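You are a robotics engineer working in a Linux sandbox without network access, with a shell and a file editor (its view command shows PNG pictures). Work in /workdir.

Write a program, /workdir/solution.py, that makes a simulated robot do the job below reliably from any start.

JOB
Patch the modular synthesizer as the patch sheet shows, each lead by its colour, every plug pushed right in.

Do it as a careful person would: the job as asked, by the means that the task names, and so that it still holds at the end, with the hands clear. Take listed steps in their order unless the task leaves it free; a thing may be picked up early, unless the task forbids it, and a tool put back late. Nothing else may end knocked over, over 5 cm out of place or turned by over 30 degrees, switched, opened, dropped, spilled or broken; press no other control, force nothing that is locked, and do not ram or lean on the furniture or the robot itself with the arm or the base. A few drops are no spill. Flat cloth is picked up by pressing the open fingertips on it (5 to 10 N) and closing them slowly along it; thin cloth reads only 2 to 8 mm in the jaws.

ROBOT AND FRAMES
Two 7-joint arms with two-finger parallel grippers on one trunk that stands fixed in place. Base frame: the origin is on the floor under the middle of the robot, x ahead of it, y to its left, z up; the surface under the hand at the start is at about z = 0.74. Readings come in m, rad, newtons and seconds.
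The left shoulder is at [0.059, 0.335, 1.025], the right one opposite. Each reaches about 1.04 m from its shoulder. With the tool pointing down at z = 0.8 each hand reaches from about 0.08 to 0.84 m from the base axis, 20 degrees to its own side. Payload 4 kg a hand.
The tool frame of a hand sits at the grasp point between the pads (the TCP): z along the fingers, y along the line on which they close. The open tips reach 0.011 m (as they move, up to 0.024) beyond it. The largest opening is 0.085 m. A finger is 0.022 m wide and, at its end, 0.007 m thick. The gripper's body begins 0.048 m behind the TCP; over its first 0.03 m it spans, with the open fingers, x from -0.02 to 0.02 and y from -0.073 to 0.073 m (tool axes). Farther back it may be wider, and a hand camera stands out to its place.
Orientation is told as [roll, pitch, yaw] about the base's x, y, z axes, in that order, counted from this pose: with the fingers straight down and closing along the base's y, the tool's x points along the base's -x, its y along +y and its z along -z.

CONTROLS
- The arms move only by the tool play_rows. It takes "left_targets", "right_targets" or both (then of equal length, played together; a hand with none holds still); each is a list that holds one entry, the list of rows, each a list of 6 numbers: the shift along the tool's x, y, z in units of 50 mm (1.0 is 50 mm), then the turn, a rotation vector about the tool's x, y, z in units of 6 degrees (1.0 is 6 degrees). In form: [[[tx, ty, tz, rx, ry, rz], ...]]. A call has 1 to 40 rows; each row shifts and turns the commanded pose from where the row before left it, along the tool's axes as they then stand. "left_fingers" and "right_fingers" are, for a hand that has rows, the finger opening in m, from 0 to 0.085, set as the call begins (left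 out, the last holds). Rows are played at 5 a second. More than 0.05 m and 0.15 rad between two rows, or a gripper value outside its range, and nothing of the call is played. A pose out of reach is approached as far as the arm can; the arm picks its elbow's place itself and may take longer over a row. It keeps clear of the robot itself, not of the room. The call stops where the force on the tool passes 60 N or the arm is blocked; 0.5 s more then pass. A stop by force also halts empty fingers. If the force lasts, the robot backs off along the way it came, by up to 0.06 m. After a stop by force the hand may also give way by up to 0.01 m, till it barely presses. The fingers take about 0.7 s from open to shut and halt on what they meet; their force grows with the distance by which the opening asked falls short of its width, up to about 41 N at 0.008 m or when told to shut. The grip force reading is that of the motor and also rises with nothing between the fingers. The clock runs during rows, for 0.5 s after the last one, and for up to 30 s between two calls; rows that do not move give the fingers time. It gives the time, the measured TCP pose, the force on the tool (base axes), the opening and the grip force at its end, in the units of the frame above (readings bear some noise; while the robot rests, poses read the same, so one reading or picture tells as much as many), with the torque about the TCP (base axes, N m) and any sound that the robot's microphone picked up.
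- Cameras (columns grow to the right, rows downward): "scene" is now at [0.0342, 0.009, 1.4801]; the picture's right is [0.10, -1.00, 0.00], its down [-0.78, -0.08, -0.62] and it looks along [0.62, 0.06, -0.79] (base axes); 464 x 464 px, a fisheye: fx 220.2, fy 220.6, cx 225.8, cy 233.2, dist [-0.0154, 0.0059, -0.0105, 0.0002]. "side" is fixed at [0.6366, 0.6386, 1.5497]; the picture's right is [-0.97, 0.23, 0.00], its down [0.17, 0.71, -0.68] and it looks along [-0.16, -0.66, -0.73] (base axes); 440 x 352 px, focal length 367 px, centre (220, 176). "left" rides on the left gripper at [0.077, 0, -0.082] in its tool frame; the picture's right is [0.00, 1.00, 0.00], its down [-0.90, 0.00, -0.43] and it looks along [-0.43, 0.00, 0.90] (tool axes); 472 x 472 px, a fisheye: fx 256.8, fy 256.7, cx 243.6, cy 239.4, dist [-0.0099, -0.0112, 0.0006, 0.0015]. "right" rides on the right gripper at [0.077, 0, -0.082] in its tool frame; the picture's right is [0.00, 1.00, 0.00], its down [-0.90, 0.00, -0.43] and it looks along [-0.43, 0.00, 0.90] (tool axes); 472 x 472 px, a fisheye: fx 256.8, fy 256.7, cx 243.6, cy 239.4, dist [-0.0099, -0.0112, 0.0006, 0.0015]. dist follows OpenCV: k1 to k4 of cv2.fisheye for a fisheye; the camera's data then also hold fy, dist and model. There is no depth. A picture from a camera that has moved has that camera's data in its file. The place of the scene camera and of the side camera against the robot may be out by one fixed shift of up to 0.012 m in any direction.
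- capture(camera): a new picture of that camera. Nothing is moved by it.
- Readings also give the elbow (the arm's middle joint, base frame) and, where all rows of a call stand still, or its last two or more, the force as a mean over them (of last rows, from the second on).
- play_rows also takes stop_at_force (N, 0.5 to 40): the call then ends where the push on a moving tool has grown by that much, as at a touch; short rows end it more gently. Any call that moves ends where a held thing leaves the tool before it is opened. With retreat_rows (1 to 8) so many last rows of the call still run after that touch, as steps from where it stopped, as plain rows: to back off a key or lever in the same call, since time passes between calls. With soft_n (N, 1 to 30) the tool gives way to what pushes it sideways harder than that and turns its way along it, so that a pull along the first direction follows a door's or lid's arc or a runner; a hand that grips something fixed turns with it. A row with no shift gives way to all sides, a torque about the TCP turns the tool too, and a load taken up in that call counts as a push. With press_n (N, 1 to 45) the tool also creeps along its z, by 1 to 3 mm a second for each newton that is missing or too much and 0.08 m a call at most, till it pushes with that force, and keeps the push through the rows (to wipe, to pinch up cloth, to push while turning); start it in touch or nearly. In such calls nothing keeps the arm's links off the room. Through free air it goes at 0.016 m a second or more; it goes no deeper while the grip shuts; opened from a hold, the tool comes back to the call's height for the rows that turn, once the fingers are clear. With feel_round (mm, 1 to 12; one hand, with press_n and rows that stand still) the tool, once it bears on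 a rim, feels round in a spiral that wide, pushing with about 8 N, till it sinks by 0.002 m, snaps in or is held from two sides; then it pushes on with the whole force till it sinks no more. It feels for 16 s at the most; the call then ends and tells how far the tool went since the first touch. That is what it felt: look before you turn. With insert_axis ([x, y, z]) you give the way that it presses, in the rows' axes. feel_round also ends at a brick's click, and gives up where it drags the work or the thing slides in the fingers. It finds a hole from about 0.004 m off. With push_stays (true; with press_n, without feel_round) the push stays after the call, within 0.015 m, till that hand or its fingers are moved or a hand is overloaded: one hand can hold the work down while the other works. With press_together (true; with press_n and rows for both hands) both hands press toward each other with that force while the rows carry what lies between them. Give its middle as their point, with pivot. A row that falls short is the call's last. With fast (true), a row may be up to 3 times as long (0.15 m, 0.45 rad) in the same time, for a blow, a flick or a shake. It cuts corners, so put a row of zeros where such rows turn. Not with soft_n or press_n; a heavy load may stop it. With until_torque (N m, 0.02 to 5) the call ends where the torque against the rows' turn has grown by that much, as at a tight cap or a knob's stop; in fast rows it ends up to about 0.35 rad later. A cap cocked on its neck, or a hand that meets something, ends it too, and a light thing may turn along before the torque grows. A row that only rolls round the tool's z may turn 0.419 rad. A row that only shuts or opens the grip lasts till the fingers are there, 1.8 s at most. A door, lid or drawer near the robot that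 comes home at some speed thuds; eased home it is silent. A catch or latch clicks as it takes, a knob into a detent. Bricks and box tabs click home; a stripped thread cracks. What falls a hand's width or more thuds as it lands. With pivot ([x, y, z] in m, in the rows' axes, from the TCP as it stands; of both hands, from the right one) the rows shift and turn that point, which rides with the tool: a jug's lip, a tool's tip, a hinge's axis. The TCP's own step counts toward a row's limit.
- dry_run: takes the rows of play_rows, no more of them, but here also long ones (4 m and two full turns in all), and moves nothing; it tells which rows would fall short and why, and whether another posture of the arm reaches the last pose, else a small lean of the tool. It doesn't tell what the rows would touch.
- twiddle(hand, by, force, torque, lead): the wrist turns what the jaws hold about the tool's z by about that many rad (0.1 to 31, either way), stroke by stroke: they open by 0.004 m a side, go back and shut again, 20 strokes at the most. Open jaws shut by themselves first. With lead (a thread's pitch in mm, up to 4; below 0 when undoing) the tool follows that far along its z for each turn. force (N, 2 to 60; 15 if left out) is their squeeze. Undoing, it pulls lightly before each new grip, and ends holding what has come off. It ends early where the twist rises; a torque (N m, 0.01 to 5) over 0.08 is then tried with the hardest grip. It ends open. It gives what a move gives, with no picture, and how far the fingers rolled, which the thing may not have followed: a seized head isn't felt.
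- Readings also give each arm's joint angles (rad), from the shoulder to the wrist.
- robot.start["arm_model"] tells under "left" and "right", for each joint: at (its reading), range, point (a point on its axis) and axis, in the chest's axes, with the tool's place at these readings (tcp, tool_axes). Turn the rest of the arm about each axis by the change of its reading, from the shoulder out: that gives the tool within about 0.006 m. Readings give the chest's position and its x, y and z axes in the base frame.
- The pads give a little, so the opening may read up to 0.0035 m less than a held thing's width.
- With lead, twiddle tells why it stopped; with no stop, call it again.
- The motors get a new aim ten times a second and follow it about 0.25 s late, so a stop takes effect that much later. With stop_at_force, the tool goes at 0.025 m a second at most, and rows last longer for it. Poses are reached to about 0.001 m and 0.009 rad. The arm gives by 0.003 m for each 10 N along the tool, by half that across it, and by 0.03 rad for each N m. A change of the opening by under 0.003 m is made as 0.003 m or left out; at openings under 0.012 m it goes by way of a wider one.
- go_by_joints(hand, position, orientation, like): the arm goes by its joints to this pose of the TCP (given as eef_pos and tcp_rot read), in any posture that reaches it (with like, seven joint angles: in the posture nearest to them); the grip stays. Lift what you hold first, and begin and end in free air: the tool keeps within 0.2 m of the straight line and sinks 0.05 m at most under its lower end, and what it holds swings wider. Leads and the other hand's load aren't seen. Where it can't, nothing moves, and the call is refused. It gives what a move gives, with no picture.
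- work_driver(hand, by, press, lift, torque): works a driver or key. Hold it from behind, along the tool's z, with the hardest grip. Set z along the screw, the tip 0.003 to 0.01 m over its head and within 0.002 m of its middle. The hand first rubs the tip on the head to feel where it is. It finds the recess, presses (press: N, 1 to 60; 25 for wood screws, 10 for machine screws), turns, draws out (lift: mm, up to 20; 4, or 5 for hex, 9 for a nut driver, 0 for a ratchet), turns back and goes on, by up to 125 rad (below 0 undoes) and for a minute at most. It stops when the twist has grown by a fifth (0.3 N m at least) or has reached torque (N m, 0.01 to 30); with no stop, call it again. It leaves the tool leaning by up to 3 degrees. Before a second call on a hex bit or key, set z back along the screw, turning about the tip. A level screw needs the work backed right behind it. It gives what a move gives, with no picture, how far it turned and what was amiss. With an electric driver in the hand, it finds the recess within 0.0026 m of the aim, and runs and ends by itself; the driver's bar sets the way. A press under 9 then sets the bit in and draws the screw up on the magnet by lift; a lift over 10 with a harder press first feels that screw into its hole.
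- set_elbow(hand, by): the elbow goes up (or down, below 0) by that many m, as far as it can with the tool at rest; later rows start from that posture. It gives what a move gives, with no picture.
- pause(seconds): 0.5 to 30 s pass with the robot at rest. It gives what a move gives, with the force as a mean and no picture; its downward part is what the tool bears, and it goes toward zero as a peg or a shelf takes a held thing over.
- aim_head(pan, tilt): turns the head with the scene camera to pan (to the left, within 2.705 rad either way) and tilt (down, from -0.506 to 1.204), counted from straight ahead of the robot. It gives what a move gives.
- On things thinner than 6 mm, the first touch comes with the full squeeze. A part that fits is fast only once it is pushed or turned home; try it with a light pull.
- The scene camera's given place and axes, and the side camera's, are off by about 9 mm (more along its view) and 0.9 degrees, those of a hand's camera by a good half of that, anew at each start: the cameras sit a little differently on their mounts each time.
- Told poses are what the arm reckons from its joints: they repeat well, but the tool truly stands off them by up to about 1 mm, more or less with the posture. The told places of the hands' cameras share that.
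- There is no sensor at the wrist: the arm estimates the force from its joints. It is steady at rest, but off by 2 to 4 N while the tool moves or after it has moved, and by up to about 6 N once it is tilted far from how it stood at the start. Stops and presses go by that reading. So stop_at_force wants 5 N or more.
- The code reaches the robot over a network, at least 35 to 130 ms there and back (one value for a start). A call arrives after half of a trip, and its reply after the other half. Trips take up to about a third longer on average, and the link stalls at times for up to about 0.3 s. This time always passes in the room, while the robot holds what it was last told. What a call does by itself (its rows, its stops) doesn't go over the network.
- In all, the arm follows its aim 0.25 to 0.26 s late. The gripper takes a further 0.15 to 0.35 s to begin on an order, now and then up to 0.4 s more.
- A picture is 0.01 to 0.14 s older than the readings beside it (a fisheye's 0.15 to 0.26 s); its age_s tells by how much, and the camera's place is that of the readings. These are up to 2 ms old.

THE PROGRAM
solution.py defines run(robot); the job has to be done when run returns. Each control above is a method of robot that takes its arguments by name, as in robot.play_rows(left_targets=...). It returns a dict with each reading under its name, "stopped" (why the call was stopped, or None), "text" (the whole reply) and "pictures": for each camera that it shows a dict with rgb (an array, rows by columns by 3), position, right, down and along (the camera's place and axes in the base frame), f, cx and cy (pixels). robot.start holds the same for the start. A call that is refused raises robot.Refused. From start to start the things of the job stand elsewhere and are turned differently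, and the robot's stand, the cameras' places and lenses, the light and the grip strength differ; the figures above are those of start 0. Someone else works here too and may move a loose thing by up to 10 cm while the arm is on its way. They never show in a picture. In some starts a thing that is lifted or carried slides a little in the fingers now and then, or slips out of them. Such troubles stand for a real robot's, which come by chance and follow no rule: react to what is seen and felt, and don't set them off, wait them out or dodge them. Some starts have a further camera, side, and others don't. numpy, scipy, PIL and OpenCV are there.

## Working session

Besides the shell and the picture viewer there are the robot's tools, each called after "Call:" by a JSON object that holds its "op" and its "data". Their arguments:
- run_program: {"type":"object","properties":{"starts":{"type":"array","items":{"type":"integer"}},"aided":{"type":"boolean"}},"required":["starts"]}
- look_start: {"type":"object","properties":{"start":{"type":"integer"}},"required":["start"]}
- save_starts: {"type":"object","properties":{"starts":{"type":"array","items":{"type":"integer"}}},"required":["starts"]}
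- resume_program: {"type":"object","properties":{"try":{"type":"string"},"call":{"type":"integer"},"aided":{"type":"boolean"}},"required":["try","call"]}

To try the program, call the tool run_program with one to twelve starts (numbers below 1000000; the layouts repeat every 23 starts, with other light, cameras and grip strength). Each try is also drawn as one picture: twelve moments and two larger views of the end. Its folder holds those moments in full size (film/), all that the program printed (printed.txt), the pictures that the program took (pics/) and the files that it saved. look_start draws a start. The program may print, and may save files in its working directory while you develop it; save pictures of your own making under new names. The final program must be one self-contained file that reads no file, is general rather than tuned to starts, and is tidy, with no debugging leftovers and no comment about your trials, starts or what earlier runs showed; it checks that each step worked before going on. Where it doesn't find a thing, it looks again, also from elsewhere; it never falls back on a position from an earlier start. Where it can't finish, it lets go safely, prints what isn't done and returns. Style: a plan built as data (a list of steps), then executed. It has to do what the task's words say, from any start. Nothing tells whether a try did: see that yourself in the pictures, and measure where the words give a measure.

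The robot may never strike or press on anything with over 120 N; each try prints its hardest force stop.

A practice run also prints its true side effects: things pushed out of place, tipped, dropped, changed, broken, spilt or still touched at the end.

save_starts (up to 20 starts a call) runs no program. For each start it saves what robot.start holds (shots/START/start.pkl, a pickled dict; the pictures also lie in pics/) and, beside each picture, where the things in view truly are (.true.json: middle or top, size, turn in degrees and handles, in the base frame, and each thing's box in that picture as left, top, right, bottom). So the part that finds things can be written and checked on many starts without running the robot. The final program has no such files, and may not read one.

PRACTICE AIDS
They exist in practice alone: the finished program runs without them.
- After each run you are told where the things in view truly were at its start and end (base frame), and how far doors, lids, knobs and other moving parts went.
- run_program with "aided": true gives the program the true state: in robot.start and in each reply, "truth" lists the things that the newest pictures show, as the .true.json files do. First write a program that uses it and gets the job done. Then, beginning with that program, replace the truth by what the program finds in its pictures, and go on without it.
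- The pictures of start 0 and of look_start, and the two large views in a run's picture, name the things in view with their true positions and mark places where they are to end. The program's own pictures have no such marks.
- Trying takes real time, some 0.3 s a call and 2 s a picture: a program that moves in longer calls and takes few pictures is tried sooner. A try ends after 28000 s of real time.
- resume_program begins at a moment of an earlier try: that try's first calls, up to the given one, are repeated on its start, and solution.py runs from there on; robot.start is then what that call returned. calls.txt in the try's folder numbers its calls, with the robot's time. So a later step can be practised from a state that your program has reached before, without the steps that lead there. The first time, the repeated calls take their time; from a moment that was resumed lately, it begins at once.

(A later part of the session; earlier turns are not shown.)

View /workdir/v/m0.png

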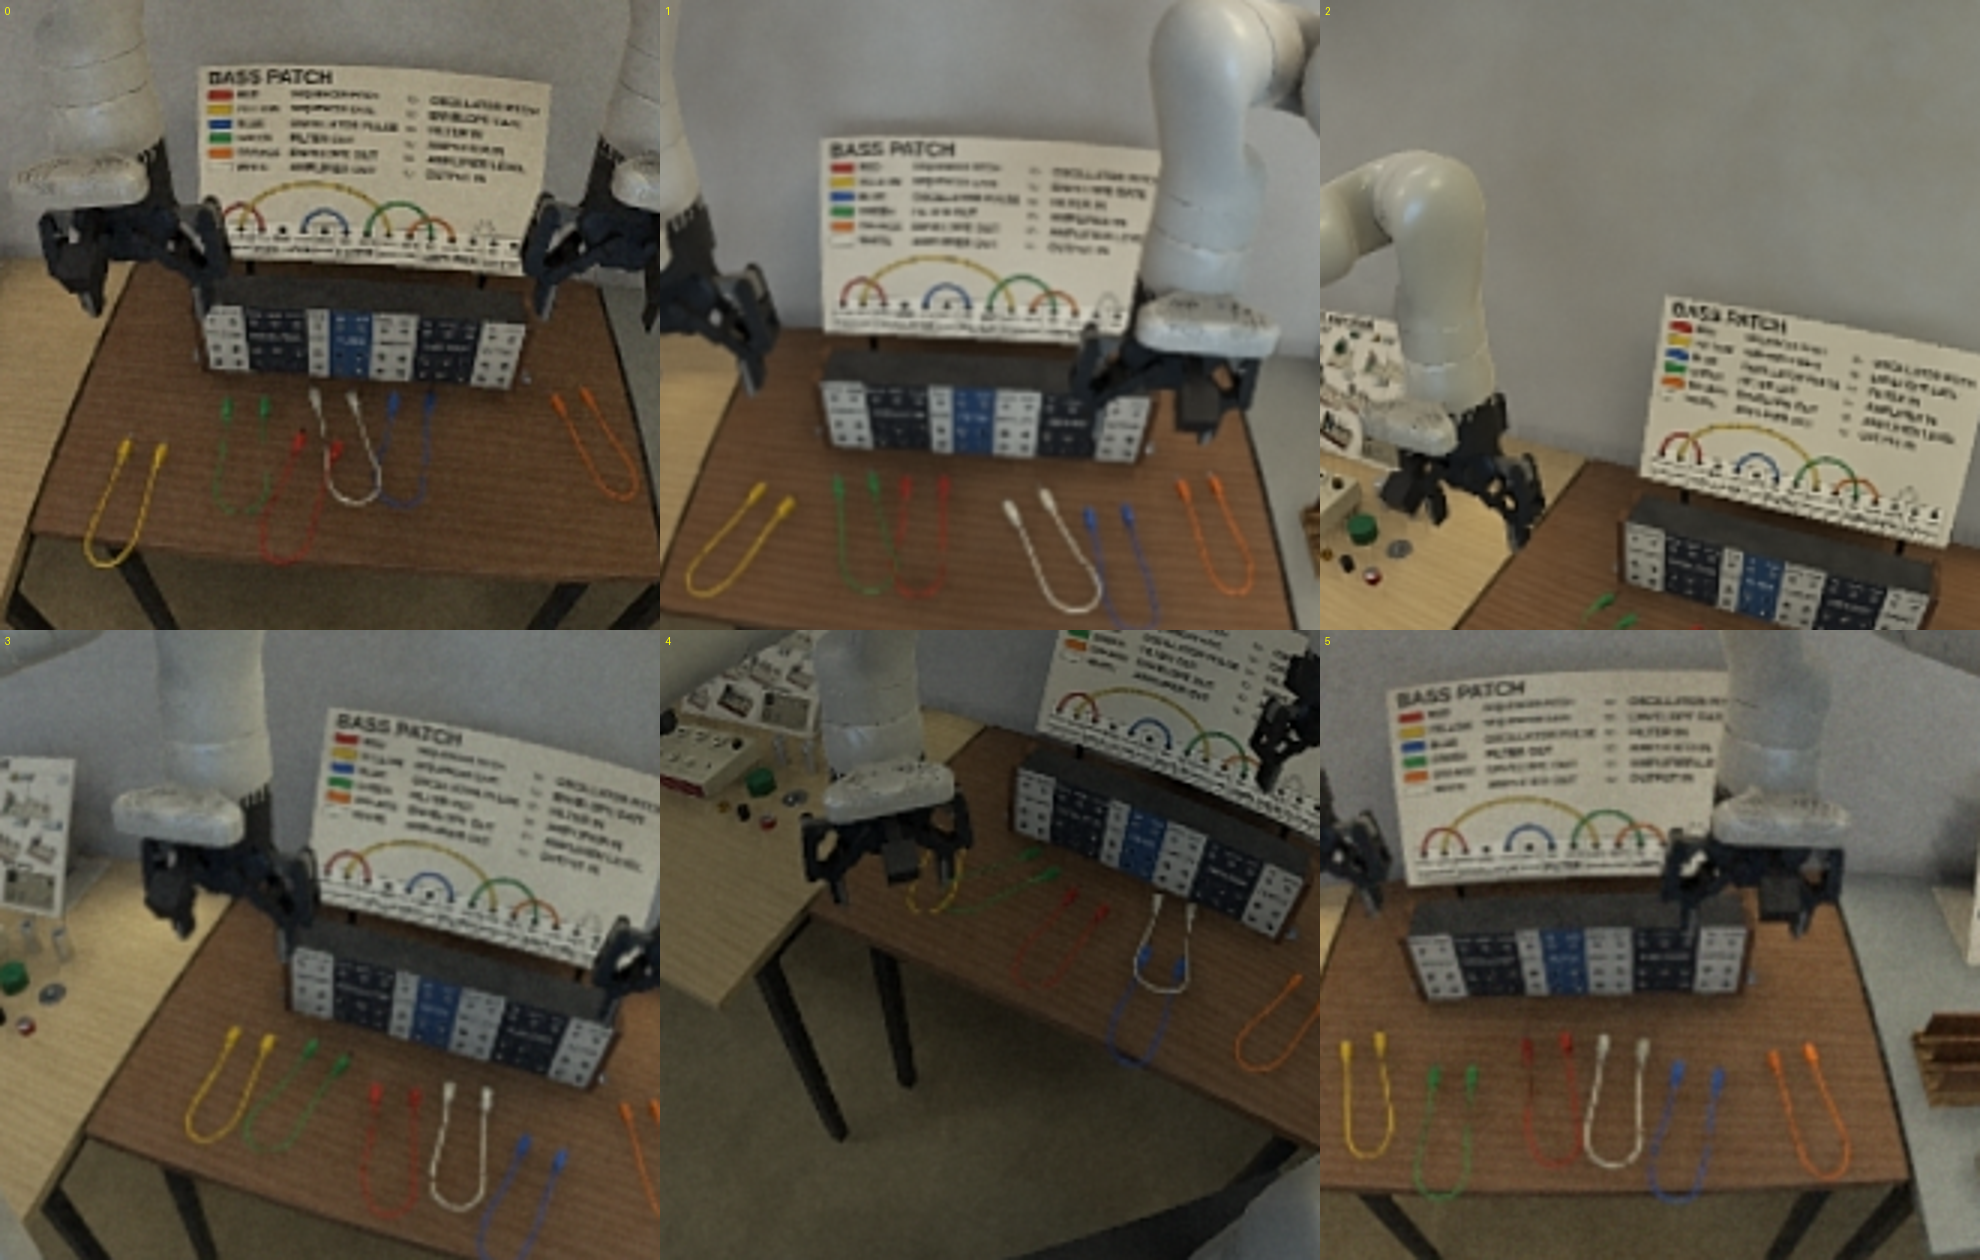

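View /workdir/v/m1.png

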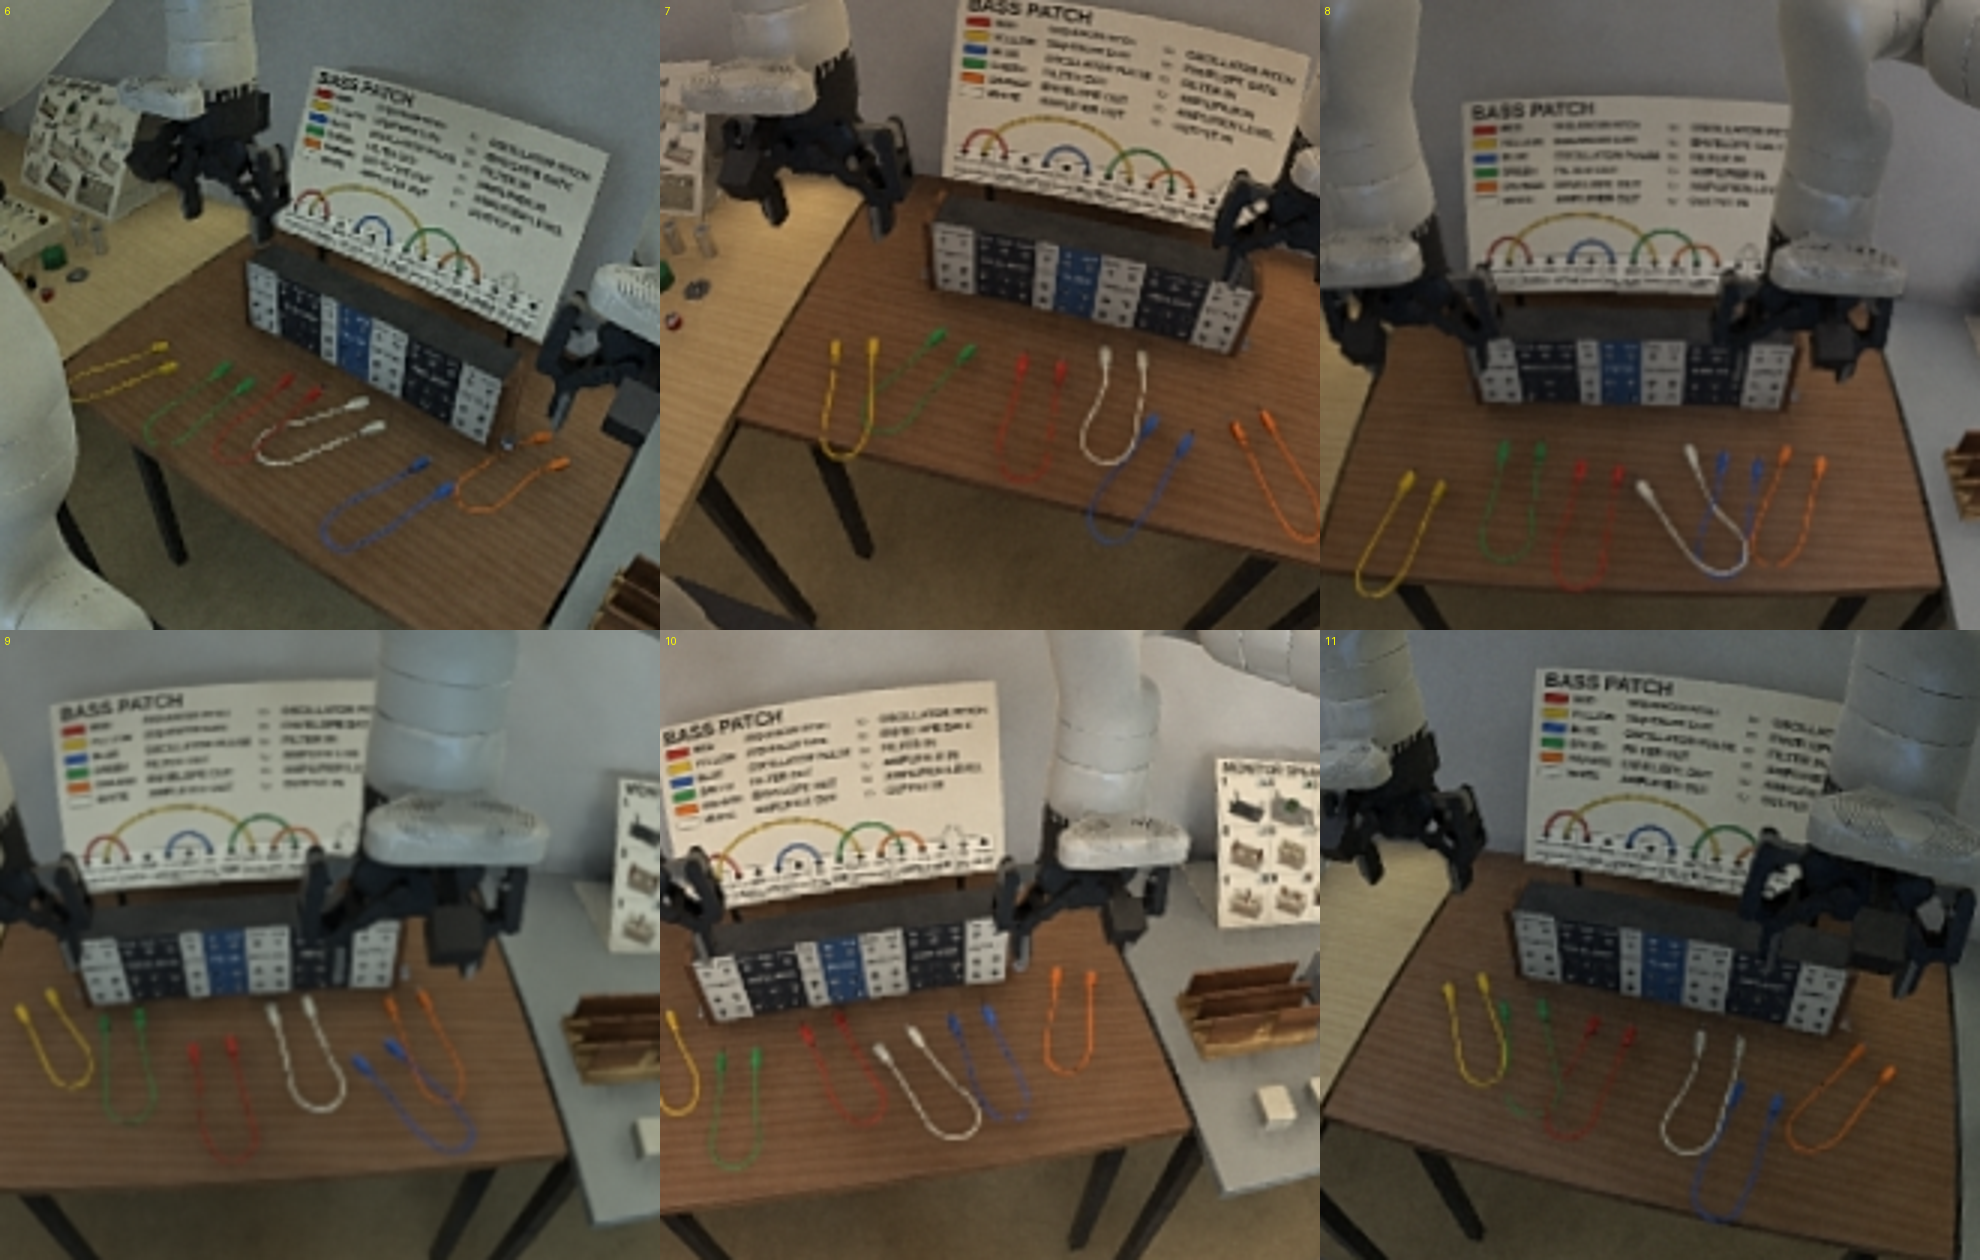

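View /workdir/v/m2.png

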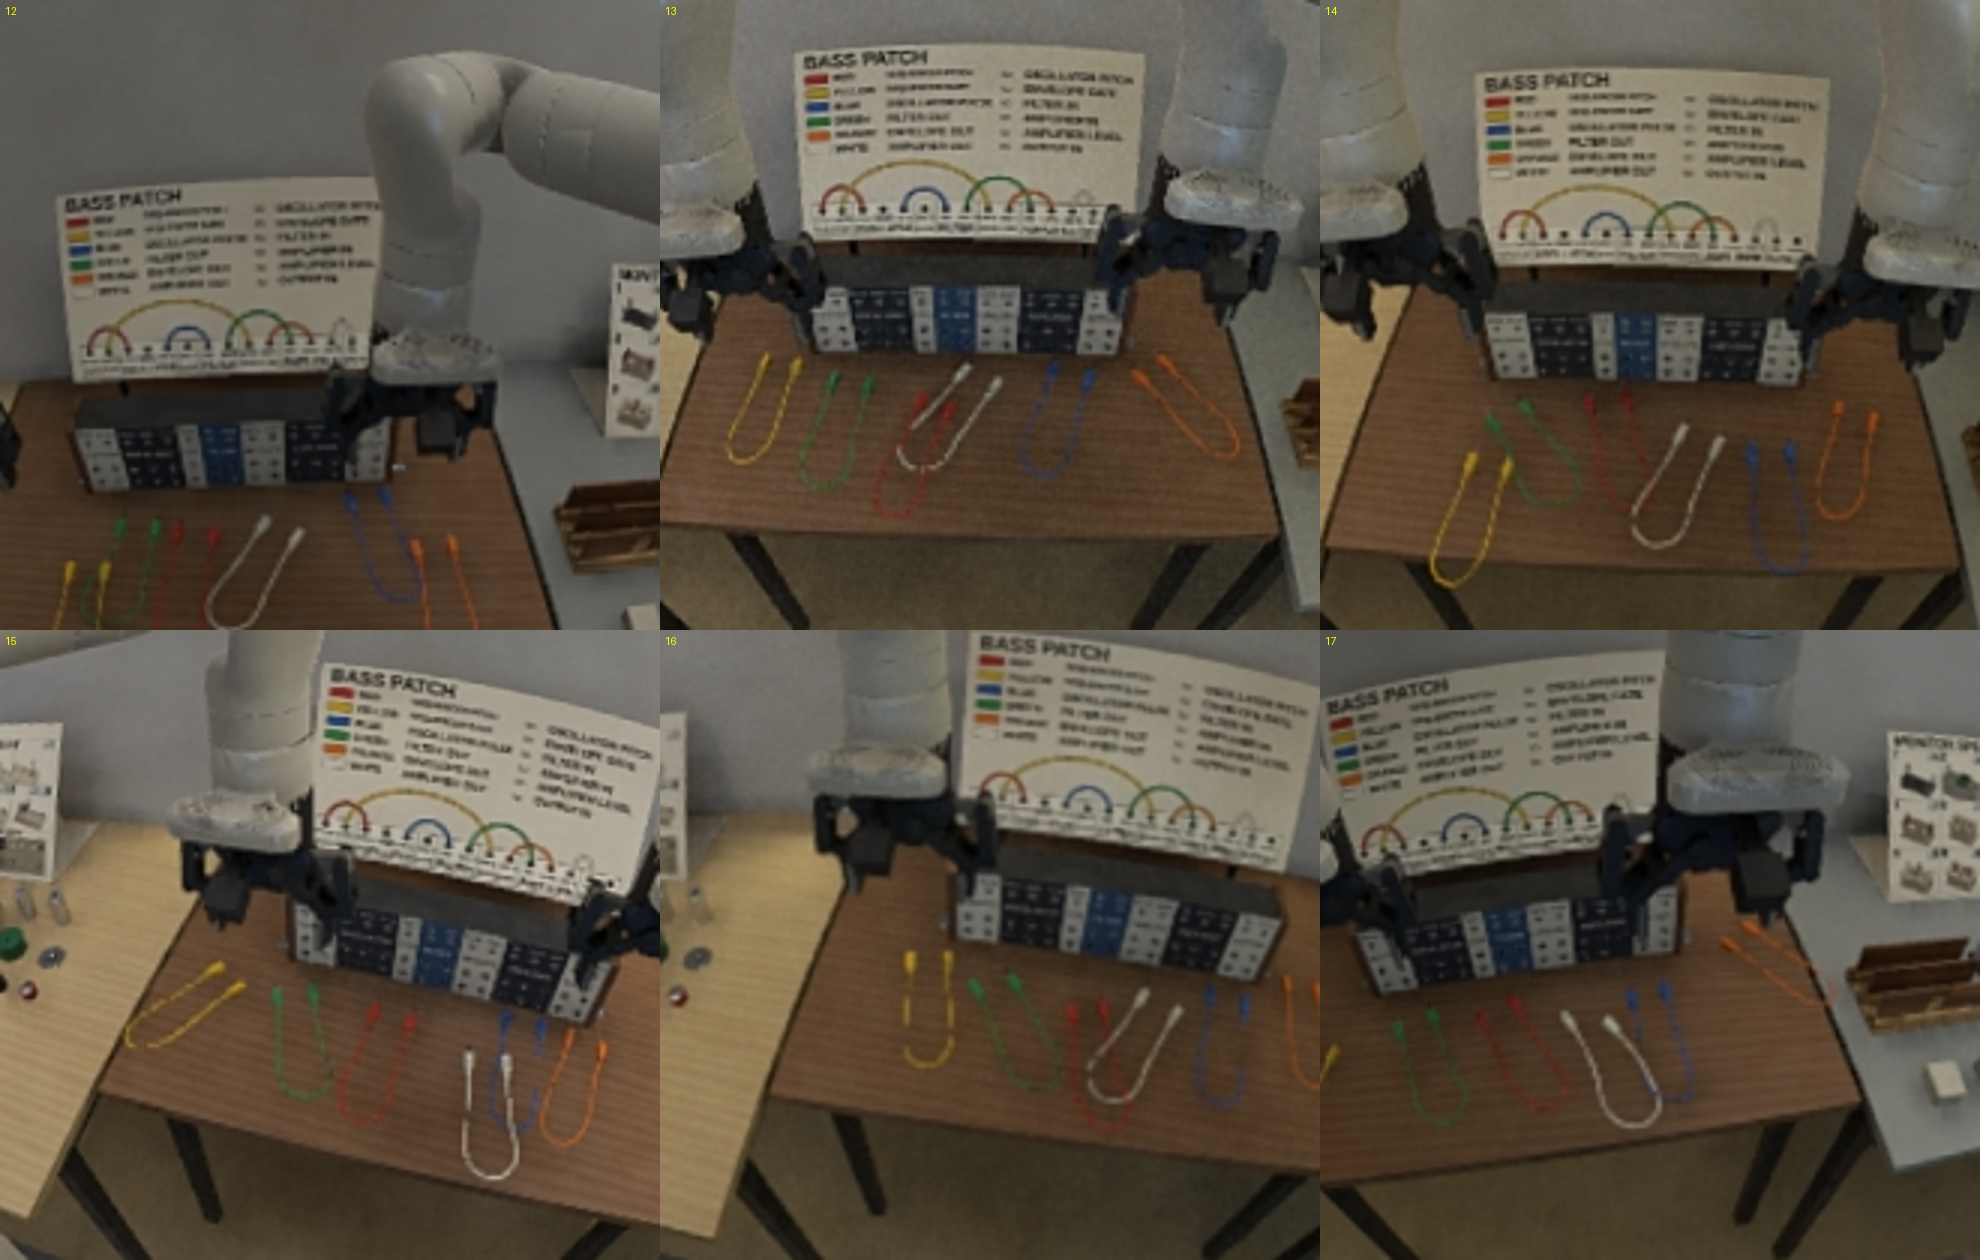

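View /workdir/v/m3.png

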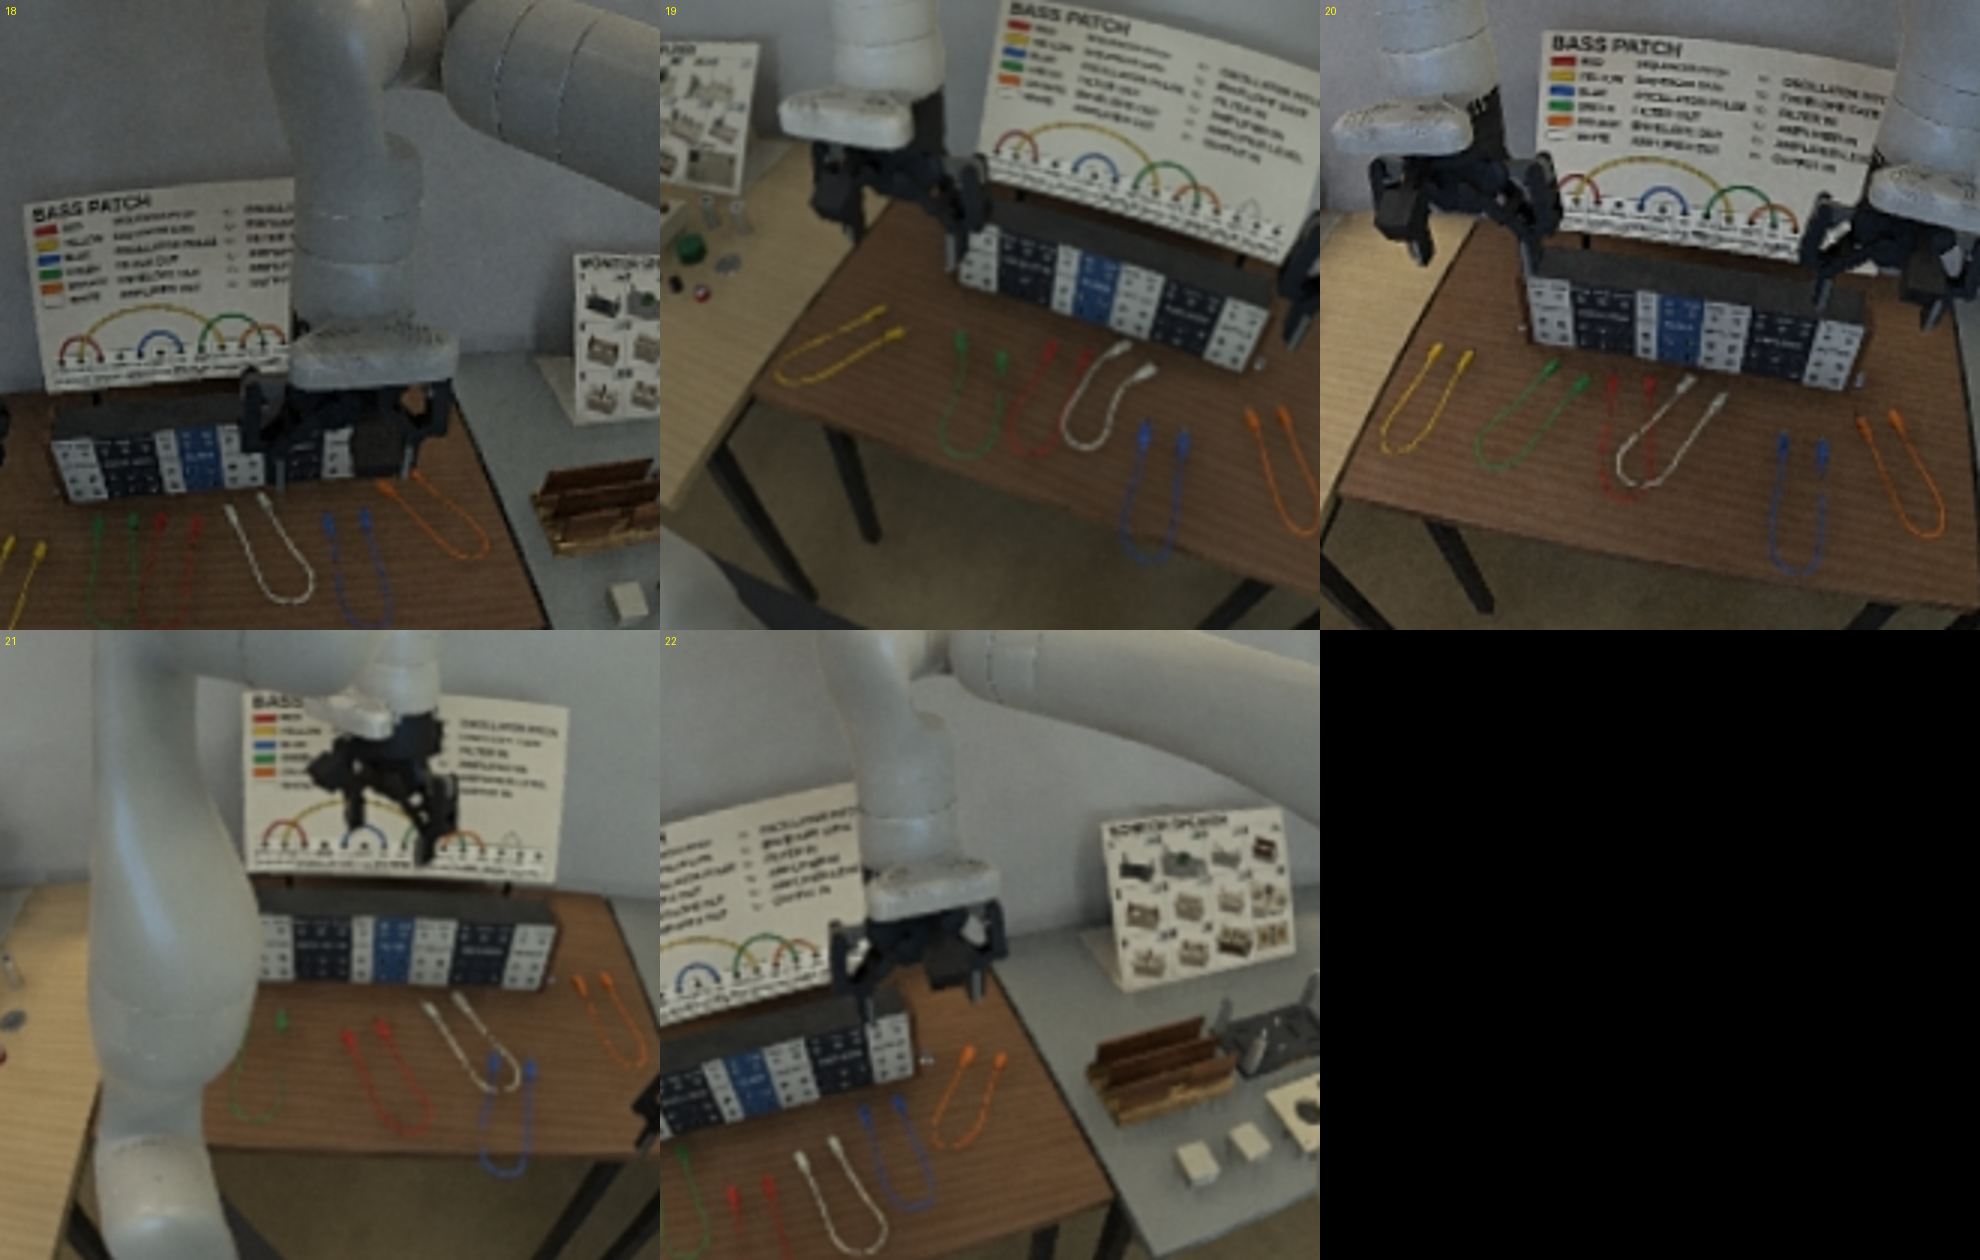

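```bash
cd /workdir; python3 - <<'E'
import json,pickle,glob
names=set()
for i in range(23):
    d=pickle.load(open(f'shots/{i}/start.pkl','rb'))
    T={}
    for f in glob.glob(f'shots/{i}/pics/*.true.json'):
        for t in json.load(open(f))['things']:
            names.add(t['name'])
            if 'plug' in t['name']: T[(t['name'][0],tuple(t['centre']))]=t['yaw']
    print(i,d['left_eef_pos'],d['right_eef_pos'],d['chest position'],d['head pan, tilt'],d['pictures']['scene']['position'],[ (c,round(p['f']),p['rgb'].shape[0]) for c,p in d['pictures'].items()])
    print('    ',' '.join(f"{k[0]}({k[1][0]*100:.0f},{k[1][1]*100:.0f},{k[1][2]*1000:.0f};{v+90:.0f})" for k,v in sorted(T.items(),key=lambda x:-x[0][1][1])))
print(names)
E
```

```text
0 [0.4197, 0.1874, 1.1305] [0.4265, -0.1734, 1.1464] [0.0001, -0.0, 1.0247] [0.099, 0.904] [0.0342 0.009  1.4801] [('scene', 220, 464), ('right', 257, 472), ('left', 257, 472), ('side', 367, 352)]
     y(55,34,746;-4) y(54,28,746;-4) g(63,21,746;6) g(64,15,746;6) r(58,10,746;-11) w(66,8,746;16) r(57,4,746;-13) w(66,3,746;17) b(66,-3,746;-6) b(67,-8,746;-7)
1 [0.4005, 0.2264, 1.1606] [0.4411, -0.1299, 1.0907] [-0.0002, 0.0, 1.0249] [0.066, 0.806] [0.0413 0.0065 1.4893] [('scene', 220, 464), ('right', 257, 472), ('left', 257, 472), ('side', 484, 352)]
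     y(61,34,746;-24) y(58,29,746;-24) g(63,22,746;16) g(64,17,746;17) r(64,13,746;5) r(64,7,746;3) w(60,-2,746;25) w(63,-7,746;25) b(60,-13,746;10) b(61,-19,746;10)
2 [0.4022, 0.3655, 1.1077] [0.4756, -0.561, 1.0653] [0.0001, -0.0001, 1.0248] [0.389, 0.576] [0.0457 0.0417 1.5133] [('scene', 220, 464), ('right', 257, 472), ('left', 257, 472), ('side', 466, 352)]
     g(65,36,746;-27) y(52,35,746;-1) g(63,31,746;-27) y(52,30,746;-1) r(64,21,746;-11) r(63,16,746;-11) w(61,8,746;25) w(63,2,746;24) b(54,0,747;23) b(57,-5,746;19)
3 [0.3929, 0.24, 1.1217] [0.4418, -0.1269, 1.0942] [0.0, -0.0001, 1.0248] [0.342, 0.902] [0.0295 0.0304 1.4803] [('scene', 220, 464), ('right', 257, 472), ('left', 257, 472), ('side', 400, 352)]
     y(57,36,746;3) y(58,31,746;2) g(59,24,746;-11) g(58,19,746;-15) r(55,14,746;12) r(56,8,746;12) w(58,4,746;7) w(59,-2,746;7) b(53,-8,746;-11) b(52,-13,746;-11)
4 [0.4535, -0.0766, 1.0367] [0.4396, -0.4949, 1.1087] [-0.0001, -0.0, 1.0248] [-0.281, 1.07] [ 0.018  -0.0214  1.4662] [('scene', 220, 464), ('right', 257, 472), ('left', 257, 472), ('side', 350, 352)]
     y(84,-20,746;-27) y(82,-24,746;-27) g(75,-34,746;-77) g(70,-35,746;-77) r(65,-36,746;-50) r(60,-39,746;-50) b(51,-42,746;-41) b(48,-46,746;-41) w(60,-49,746;-34) w(57,-53,746;-34)
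5 [0.4691, 0.2744, 1.1007] [0.4484, -0.1018, 1.0806] [0.0001, 0.0001, 1.0247] [-0.021, 0.97] [ 0.0295 -0.0019  1.4743] [('scene', 220, 464), ('right', 257, 472), ('left', 257, 472), ('side', 484, 352)]
     y(56,41,746;15) y(58,36,746;15) g(52,26,746;0) g(52,21,746;0) r(56,14,746;8) r(57,8,746;8) w(56,4,746;-7) w(56,-2,746;-7) b(52,-6,746;-14) b(50,-12,746;-14)
6 [0.4068, 0.477, 1.1472] [0.3695, 0.0708, 1.1448] [0.0, -0.0002, 1.0248] [0.654, 0.855] [0.0187 0.0573 1.4845] [('scene', 220, 464), ('right', 257, 472), ('left', 257, 472), ('side', 382, 352)]
     y(51,78,746;-27) y(49,73,746;-27) g(54,66,746;-5) g(53,60,746;-5) r(58,56,746;0) r(58,50,746;-2) w(61,44,746;-29) w(58,39,746;-29) b(56,30,746;-19) b(55,25,746;-19)
7 [0.382, 0.2564, 1.1436] [0.4462, -0.1118, 1.1123] [-0.0, -0.0001, 1.0248] [0.271, 0.991] [0.0247 0.0224 1.4724] [('scene', 220, 464), ('right', 257, 472), ('left', 257, 472), ('side', 484, 352)]
     y(55,40,746;20) y(56,35,746;18) g(61,26,746;-22) g(59,21,746;-22) r(59,13,746;4) r(60,8,746;4) w(64,2,746;10) w(65,-3,746;10) b(55,-6,746;-20) b(53,-11,746;-20)
8 [0.4213, 0.1838, 1.111] [0.4417, -0.1273, 1.0929] [0.0001, 0.0001, 1.0246] [0.023, 0.883] [0.0361 0.0021 1.4819] [('scene', 220, 464), ('right', 257, 472), ('left', 257, 472), ('side', 434, 352)]
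     y(55,33,746;-14) y(54,28,746;-14) g(61,20,746;-2) g(61,15,746;-2) r(58,9,746;-8) r(57,3,746;-8) w(55,-0,746;32) w(61,-7,746;17) b(60,-11,746;-10) b(59,-16,746;-13)
9 [0.4224, 0.1824, 1.1149] [0.3567, -0.1189, 1.1496] [0.0, 0.0002, 1.0249] [-0.082, 0.92] [ 0.0331 -0.0074  1.4786] [('scene', 220, 464), ('right', 257, 472), ('left', 257, 472), ('side', 432, 352)]
     y(70,36,746;32) y(73,32,746;32) g(66,22,746;9) g(67,17,746;9) r(60,9,746;9) r(61,3,746;9) w(66,-3,746;12) w(68,-8,746;12) b(56,-14,746;32) b(59,-19,746;34)
10 [0.4289, 0.1663, 1.1344] [0.418, -0.1918, 1.0918] [-0.0, -0.0001, 1.0249] [-0.188, 0.927] [ 0.0314 -0.0166  1.478 ] [('scene', 220, 464), ('right', 257, 472), ('left', 257, 472), ('side', 484, 352)]
     y(71,38,746;21) y(73,33,746;21) g(62,23,746;-1) g(62,18,746;-1) r(65,10,746;18) r(67,5,746;18) w(60,-0,746;24) w(62,-5,746;24) b(63,-11,746;9) b(64,-17,746;9)
11 [0.4371, 0.3228, 1.1123] [0.3739, -0.0387, 1.1498] [0.0001, 0.0, 1.0249] [0.236, 0.953] [0.0285 0.0204 1.4758] [('scene', 220, 464), ('right', 257, 472), ('left', 257, 472), ('side', 448, 352)]
     y(60,45,746;33) y(63,40,746;33) g(58,35,746;25) g(60,30,746;27) r(59,22,746;-6) r(58,16,746;-6) w(60,7,746;3) w(60,1,746;3) b(53,0,746;-9) b(52,-5,746;-9)
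12 [0.4458, 0.3118, 1.0569] [0.4452, -0.114, 1.0781] [0.0002, -0.0002, 1.025] [-0.061, 0.763] [ 0.0441 -0.0061  1.4936] [('scene', 220, 464), ('right', 257, 472), ('left', 257, 472), ('side', 391, 352)]
     y(55,31,746;-2) y(55,26,746;-2) g(63,24,746;-6) g(62,19,746;-6) r(62,15,746;-6) r(61,10,746;-6) w(63,3,746;-29) w(60,-2,746;-29) b(66,-10,746;10) b(67,-15,746;10)
13 [0.4177, 0.1937, 1.0805] [0.4285, -0.1667, 1.1009] [0.0, -0.0, 1.0248] [0.03, 0.93] [0.0326 0.0026 1.4778] [('scene', 220, 464), ('right', 257, 472), ('left', 257, 472), ('side', 484, 352)]
     y(68,33,746;-8) y(67,27,746;-8) g(64,21,746;-8) g(64,16,746;-8) r(61,8,746;-15) r(59,4,746;-17) w(67,2,746;-31) w(64,-2,746;-30) b(67,-11,746;-18) b(66,-16,746;-18)
14 [0.4154, 0.197, 1.1263] [0.4264, -0.1699, 1.0906] [-0.0001, 0.0, 1.0249] [0.072, 0.918] [0.0334 0.0065 1.4788] [('scene', 220, 464), ('right', 257, 472), ('left', 257, 472), ('side', 479, 352)]
     y(55,26,746;-9) g(61,24,746;35) y(54,20,746;-9) g(64,19,746;35) r(65,10,746;15) r(67,5,746;13) w(61,-3,746;-22) w(59,-8,746;-24) b(58,-13,746;2) b(58,-18,746;2)
15 [0.4234, 0.1781, 1.0874] [0.4376, -0.142, 1.0943] [-0.0, 0.0001, 1.0249] [0.26, 0.955] [0.0278 0.0223 1.4756] [('scene', 220, 464), ('right', 257, 472), ('left', 257, 472), ('side', 449, 352)]
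     y(65,36,746;-33) y(62,31,746;-33) g(62,25,746;22) g(64,20,746;22) r(63,11,746;-4) r(63,5,746;-4) w(58,-4,746;9) b(68,-8,746;-1) w(60,-9,746;9) b(68,-14,746;-1)
16 [0.4385, 0.136, 1.0894] [0.4466, -0.3094, 1.0618] [0.0, -0.0001, 1.0248] [0.173, 0.99] [0.0268 0.0145 1.4727] [('scene', 220, 464), ('right', 257, 472), ('left', 257, 472), ('side', 484, 352)]
     y(65,20,746;11) y(66,15,746;11) g(61,11,746;31) g(63,5,746;33) r(59,-3,746;9) r(61,-7,746;9) w(64,-13,746;-26) w(61,-18,746;-26) b(66,-23,746;-8) b(66,-29,746;-8)
17 [0.4328, 0.1541, 1.089] [0.3526, -0.132, 1.1583] [0.0, -0.0001, 1.0247] [-0.159, 0.974] [ 0.0282 -0.0135  1.474 ] [('scene', 220, 464), ('right', 257, 472), ('left', 257, 472), ('side', 375, 352)]
     y(62,37,746;-24) y(60,32,746;-24) g(63,22,746;16) g(64,16,746;16) r(62,9,746;21) r(64,4,746;21) w(60,-3,746;20) w(58,-9,746;26) b(62,-13,746;1) b(63,-18,746;-2)
18 [0.4762, 0.2626, 1.0744] [0.3633, -0.0966, 1.1409] [0.0, 0.0, 1.0248] [-0.154, 0.77] [ 0.0427 -0.0152  1.4929] [('scene', 220, 464), ('right', 257, 472), ('left', 257, 472), ('side', 484, 352)]
     y(63,34,746;-16) y(61,29,746;-16) g(66,20,746;0) g(66,14,746;0) r(65,10,746;-11) r(64,5,746;-11) w(66,0,746;18) w(67,-5,746;18) b(62,-14,746;1) b(62,-19,746;1)
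19 [0.384, 0.2518, 1.1155] [0.3615, -0.1034, 1.164] [-0.0, 0.0001, 1.0246] [0.391, 0.981] [0.0223 0.0323 1.4734] [('scene', 220, 464), ('right', 257, 472), ('left', 257, 472), ('side', 484, 352)]
     y(60,44,746;-35) y(57,39,746;-35) g(59,30,746;26) g(58,23,746;19) r(63,17,746;-2) r(64,12,746;-2) w(68,8,746;-34) w(64,3,746;-34) b(54,1,746;6) b(55,-5,746;6)
20 [0.4011, 0.2236, 1.1311] [0.4488, -0.0998, 1.0962] [-0.0001, -0.0, 1.0249] [0.211, 0.962] [0.0282 0.0181 1.4749] [('scene', 220, 464), ('right', 257, 472), ('left', 257, 472), ('side', 416, 352)]
     y(61,44,746;-8) y(60,39,746;-8) g(61,26,746;-24) g(59,21,746;-24) r(60,17,746;8) r(61,12,746;8) w(62,6,746;-25) w(60,2,746;-25) b(54,-8,746;1) b(55,-13,746;1)
21 [0.4344, 0.4521, 1.1209] [0.3741, 0.042, 1.0369] [0.0, -0.0002, 1.0247] [0.833, 0.887] [0.0058 0.068  1.4816] [('scene', 220, 464), ('right', 257, 472), ('left', 257, 472), ('side', 349, 352)]
     y(30,72,746;10) y(31,67,746;10) g(36,65,746;46) g(40,61,746;46) r(45,52,746;67) r(50,50,746;67) w(58,48,746;73) w(63,46,746;73) b(57,34,746;33) b(60,30,746;33)
22 [0.3999, 0.2265, 1.1437] [0.443, -0.122, 1.1273] [-0.0002, 0.0002, 1.025] [-0.319, 0.817] [ 0.0359 -0.0305  1.4883] [('scene', 220, 464), ('right', 257, 472), ('left', 257, 472), ('side', 484, 352)]
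     y(67,39,746;-8) y(66,34,746;-8) g(66,27,746;8) g(67,22,746;8) r(57,15,746;3) r(57,10,746;3) w(60,4,746;12) w(61,-1,746;12) b(65,-6,746;2) b(66,-12,746;2)
{'yellow patch lead', 'green patch plug', 'blue patch lead', 'orange patch lead', 'red patch plug', 'yellow patch plug', 'blue patch plug', 'green patch lead', 'white patch lead', 'red patch lead', 'white patch plug'}
```

```bash
cd /workdir; cat > geo.py <<'E'
import numpy as np, cv2, json, pickle
def cam_R(c): 
    R=np.array([c['right'],c['down'],c['along']],float)
    u,_,v=np.linalg.svd(R); return u@v
def project(c,P):
    P=np.asarray(P,float); q=(P-np.asarray(c['position']))@cam_R(c).T
    if c.get('model')=='fisheye':
        r=np.hypot(q[...,0],q[...,1])+1e-12; t=np.arctan2(r,q[...,2]); k=c['dist']; t2=t*t
        s=t*(1+t2*(k[0]+t2*(k[1]+t2*(k[2]+t2*k[3]))))/r
    else: s=1/q[...,2]
    return np.stack([c['f']*q[...,0]*s+c['cx'],c.get('fy',c['f'])*q[...,1]*s+c['cy']],-1)
def rays(c,uv):
    uv=np.asarray(uv,float); x=(uv[...,0]-c['cx'])/c['f']; y=(uv[...,1]-c['cy'])/c.get('fy',c['f'])
    if c.get('model')=='fisheye':
        rd=np.hypot(x,y)+1e-12; t=rd.copy(); k=c['dist']
        for _ in range(8):
            t2=t*t; t=rd/(1+t2*(k[0]+t2*(k[1]+t2*(k[2]+t2*k[3]))))
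        d=np.stack([x/rd*np.sin(t),y/rd*np.sin(t),np.cos(t)],-1)
    else:
        d=np.stack([x,y,np.ones_like(x)],-1); d/=np.linalg.norm(d,axis=-1,keepdims=True)
    return d@cam_R(c)
def tri(obs):
    A=np.zeros((3,3));b=np.zeros(3)
    for c,uv in obs:
        d=rays(c,uv);M=np.eye(3)-np.outer(d,d);A+=M;b+=M@np.asarray(c['position'])
    return np.linalg.solve(A,b)
def load(png):
    c=json.load(open(png[:-4]+'.json')); c['rgb']=cv2.imread(png)[...,::-1].copy(); return c
E
python3 - <<'E'
from geo import *
P=pickle.load(open('shots/0/start.pkl','rb'))['pictures']
L=lambda u,v:(P['left'],(u/2.5,v/2.5)); S=lambda u,v:(P['side'],(u/3,v/3)); C=lambda u,v:(P['scene'],(130+u/5,100+v/5))
print('panel TL',tri([L(675,836),S(440,810),C(292,462)]))
print('panel BL',tri([L(665,733),S(468,885),C(300,565)]))
print('panel TR',tri([L(168,795),S(397,388),C(826,490)]))
print('back TL',tri([L(672,890),S(330,832)]))
print('sheet BL',tri([L(690,920),S(298,850)]))
print('sheet BR',tri([C(822,410),S(293,380)]))
print('sheet TR',tri([C(868,92),S(55,130)]))
E
```

```text
panel TL [0.70226773 0.23843445 0.87339452]
panel BL [0.69591051 0.24048252 0.75468451]
panel TR [ 0.69566559 -0.20281502  0.88519405]
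back TL [0.77158351 0.2414991  0.86985005]
sheet BL [0.78970855 0.25800388 0.88780837]
sheet BR [ 0.78455747 -0.20860556  0.90599972]
sheet TR [ 0.89526441 -0.21780811  1.15937258]
```

```bash
cd /workdir; cat > base.py <<'E'
import numpy as np, pickle, os, time
from scipy.spatial.transform import Rotation as Rot
R0=np.diag([-1.,1,-1])
def Rof(rpy): return Rot.from_euler('xyz',rpy).as_matrix()@R0
def Rt(tilt,yaw=0): return Rof([0,-np.radians(tilt),np.radians(yaw)])
class Bot:
    def __init__(s,robot): s.r=robot; s.last=robot.start; s.n=0
    def pose(s,h): return np.array(s.last[h+'_eef_pos']),Rof(s.last[h+'_tcp_rot'])
    def rows(s,p,R,p1,R1,step=0.04,ang=0.12):
        rv=Rot.from_matrix(R.T@R1).as_rotvec(); d=np.asarray(p1)-p
        n=int(max(1,np.ceil(np.linalg.norm(d)/step),np.ceil(np.linalg.norm(rv)/ang))); out=[]
        for i in range(n):
            Ri=R@Rot.from_rotvec(rv*i/n).as_matrix()
            out.append(list(Ri.T@d/n/0.05)+list(np.degrees(rv/n)/6))
        return [[float(x) for x in r] for r in out]
    def move(s,h,p1,R1=None,fingers=None,step=0.04,still=0,show=True,**kw):
        p,R=s.pose(h); R1=R if R1 is None else R1
        rows=s.rows(p,R,p1,R1,step)+[[0.]*6]*still
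        a={h+'_targets':[rows]}
        if fingers is not None: a[h+'_fingers']=fingers
        s.last=s.r.play_rows(**a,**kw)
        q,Q=s.pose(h)
        if show: print('move',h,np.round(p1,4),'err mm',np.round((q-p1)*1000,1),'deg',np.round(np.degrees(Rot.from_matrix(R1.T@Q).as_rotvec()),2),'F',s.last[h+'_wrist_force'],'w',s.last[h+'_gripper_width'],s.last[h+'_finger_force'],s.last['stopped'],'t',s.last['time_s'],list(s.last.get('pictures',{})))
        return s.last
    def cap(s,c):
        r=s.r.capture(camera=c); return r['pictures'][c]
E
cat > body.py <<'E'
def run(robot):
    print(os.getcwd(),os.listdir('.'),[a for a in dir(robot) if a[0]!='_'])
    b=Bot(robot)
    b.move('right',[0.35,-0.35,1.1],Rt(0))
    r=b.move('left',[0.60,0.12,0.98],Rt(20)); print(r['text'])
    r=robot.capture(camera='left'); print(r['text'],r.keys())
    b.move('left',[0.62,0.12,0.87],Rt(20)); b.cap('left'); b.cap('side'); b.cap('scene')
    b.move('left',[0.65,0.12,0.86],Rt(20),fingers=0.012); b.cap('left'); b.cap('side')
    b.move('left',[0.62,-0.08,0.87],Rt(20),fingers=0.085); b.cap('left')
    b.move('left',[0.60,0.02,0.86],Rt(45)); b.cap('left'); b.cap('side')
    b.move('left',[0.62,0.02,1.05],Rt(55)); b.cap('left'); b.cap('side')
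E
cat base.py body.py > solution.py
```

```text
(no output)
```

Call:
{"op": "run_program", "data": {"starts": [0]}}

```text
start 0: the program ran to its end; ended at 14 s after 18 calls; force stops 0; side effects: none; picture: runs/003_start0/film.png
truly, at the start (base frame, m): yellow patch lead middle [0.436, 0.32, 0.742]; yellow patch plug middle [0.546, 0.339, 0.746], turned -94.0 degrees; yellow patch plug middle [0.541, 0.285, 0.746], turned -94.0 degrees; green patch lead middle [0.528, 0.168, 0.743]; green patch plug middle [0.632, 0.206, 0.746], turned -84.0 degrees; green patch plug middle [0.638, 0.153, 0.746], turned -84.0 degrees; red patch lead middle [0.468, 0.091, 0.743]; red patch plug middle [0.579, 0.095, 0.746], turned -101.0 degrees; red patch plug middle [0.568, 0.043, 0.746], turned -103.0 degrees; white patch lead middle [0.557, 0.026, 0.744]; white patch plug middle [0.659, 0.082, 0.746], turned -74.0 degrees; white patch plug middle [0.661, 0.028, 0.746], turned -73.0 degrees; blue patch lead middle [0.558, -0.048, 0.744]; blue patch plug middle [0.661, -0.032, 0.746], turned -96.0 degrees; blue patch plug middle [0.668, -0.085, 0.746], turned -97.0 degrees; orange patch lead middle [0.591, -0.342, 0.743]
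truly, at the end (base frame, m): yellow patch lead middle [0.436, 0.32, 0.742]; yellow patch plug middle [0.546, 0.339, 0.746], turned -94.0 degrees; yellow patch plug middle [0.541, 0.285, 0.746], turned -94.0 degrees; green patch lead middle [0.528, 0.168, 0.743]; green patch plug middle [0.632, 0.206, 0.746], turned -84.0 degrees; green patch plug middle [0.638, 0.153, 0.746], turned -84.0 degrees; red patch lead middle [0.468, 0.091, 0.743]; red patch plug middle [0.579, 0.095, 0.746], turned -101.0 degrees; red patch plug middle [0.568, 0.043, 0.746], turned -103.0 degrees; white patch lead middle [0.557, 0.026, 0.744]; white patch plug middle [0.659, 0.082, 0.746], turned -74.0 degrees; white patch plug middle [0.661, 0.028, 0.746], turned -73.0 degrees; blue patch lead middle [0.558, -0.048, 0.744]; blue patch plug middle [0.661, -0.032, 0.746], turned -96.0 degrees; blue patch plug middle [0.668, -0.085, 0.746], turned -97.0 degrees; orange patch lead middle [0.591, -0.342, 0.743]
/workdir/runs/003_start0 ['.link', 'solution.py', 'printed.txt', 'pics'] ['Refused', 'start']
move right [ 0.35 -0.35  1.1 ] err mm [-0.4 -0.5 -0.4] deg [-0.17 -0.17 -0.11] F [-1.2, 1.4, -0.4] w 0.0851 0.0 None t 3.4 []
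move left [0.6  0.12 0.98] err mm [-0.1 -0.3  0.5] deg [0.  0.4 0. ] F [-2.2, 0.4, -0.7] w 0.0851 0.1 None t 5.4 []
time_s: 5.4
left_eef_pos: [0.5999, 0.1197, 0.9805]
left_tcp_rot: [0.0, -0.342, 0.0]
left_wrist_force: [-2.2, 0.4, -0.7]
left_wrist_torque: [-0.26, -0.35, 0.12]
left_gripper_width: 0.0851
left_finger_force: 0.1
left_joint angles: [0.087, 0.555, -0.581, 1.482, 0.588, 0.953, 2.297]
left_elbow: [0.2781, 0.3171, 1.3839]
right_eef_pos: [0.3495, -0.3497, 1.1002]
right_tcp_rot: [0.0, -0.001, 0.002]
right_wrist_force: [-0.8, 0.4, 0.1]
right_wrist_torque: [-0.1, -0.11, 0.1]
right_gripper_width: 0.0851
right_finger_force: 0.2
right_joint angles: [-1.323, 0.541, -1.927, 1.712, 0.506, 1.627, 2.515]
right_elbow: [0.098, -0.5388, 1.3891]
left joints allow a turn about the tool's z of: [1.047, -6.283]
chest position: [-0.0, -0.0, 1.0247]
chest axes: [[1.0, 0.0, 0.0001], [0.0, 1.0, 0.0], [-0.0001, 0.0, 1.0]]
head pan, tilt: [0.099, 0.904]
taken dict_keys(['stopped', 'text', 'taken', 'pictures'])
move left [0.62 0.12 0.87] err mm [1.6 0.3 0.5] deg [ 0.11 -0.28  0.  ] F [-2.5, -0.3, -0.2] w 0.0851 0.1 None t 6.6 []
move left [0.65 0.12 0.86] err mm [-0.4 -0.2 -1.1] deg [ 0.   -0.11  0.  ] F [-3.0, 1.5, 0.1] w 0.0117 0.1 None t 8.0 []
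move left [ 0.62 -0.08  0.87] err mm [ 0.   0.3 -0.1] deg [-0.11  0.06  0.  ] F [-2.0, 0.4, -0.3] w 0.0851 0.0 None t 9.8 []
move left [0.6  0.02 0.86] err mm [ 0.4 -0.6  0.7] deg [-0.11  0.14  0.  ] F [-2.5, -1.6, -1.2] w 0.0851 0.2 None t 11.8 []
move left [0.62 0.02 1.05] err mm [-0.5  0.3 -0.1] deg [ 0. -0.  0.] F [-3.5, -0.6, -2.0] w 0.0851 0.2 None t 13.7 []
```

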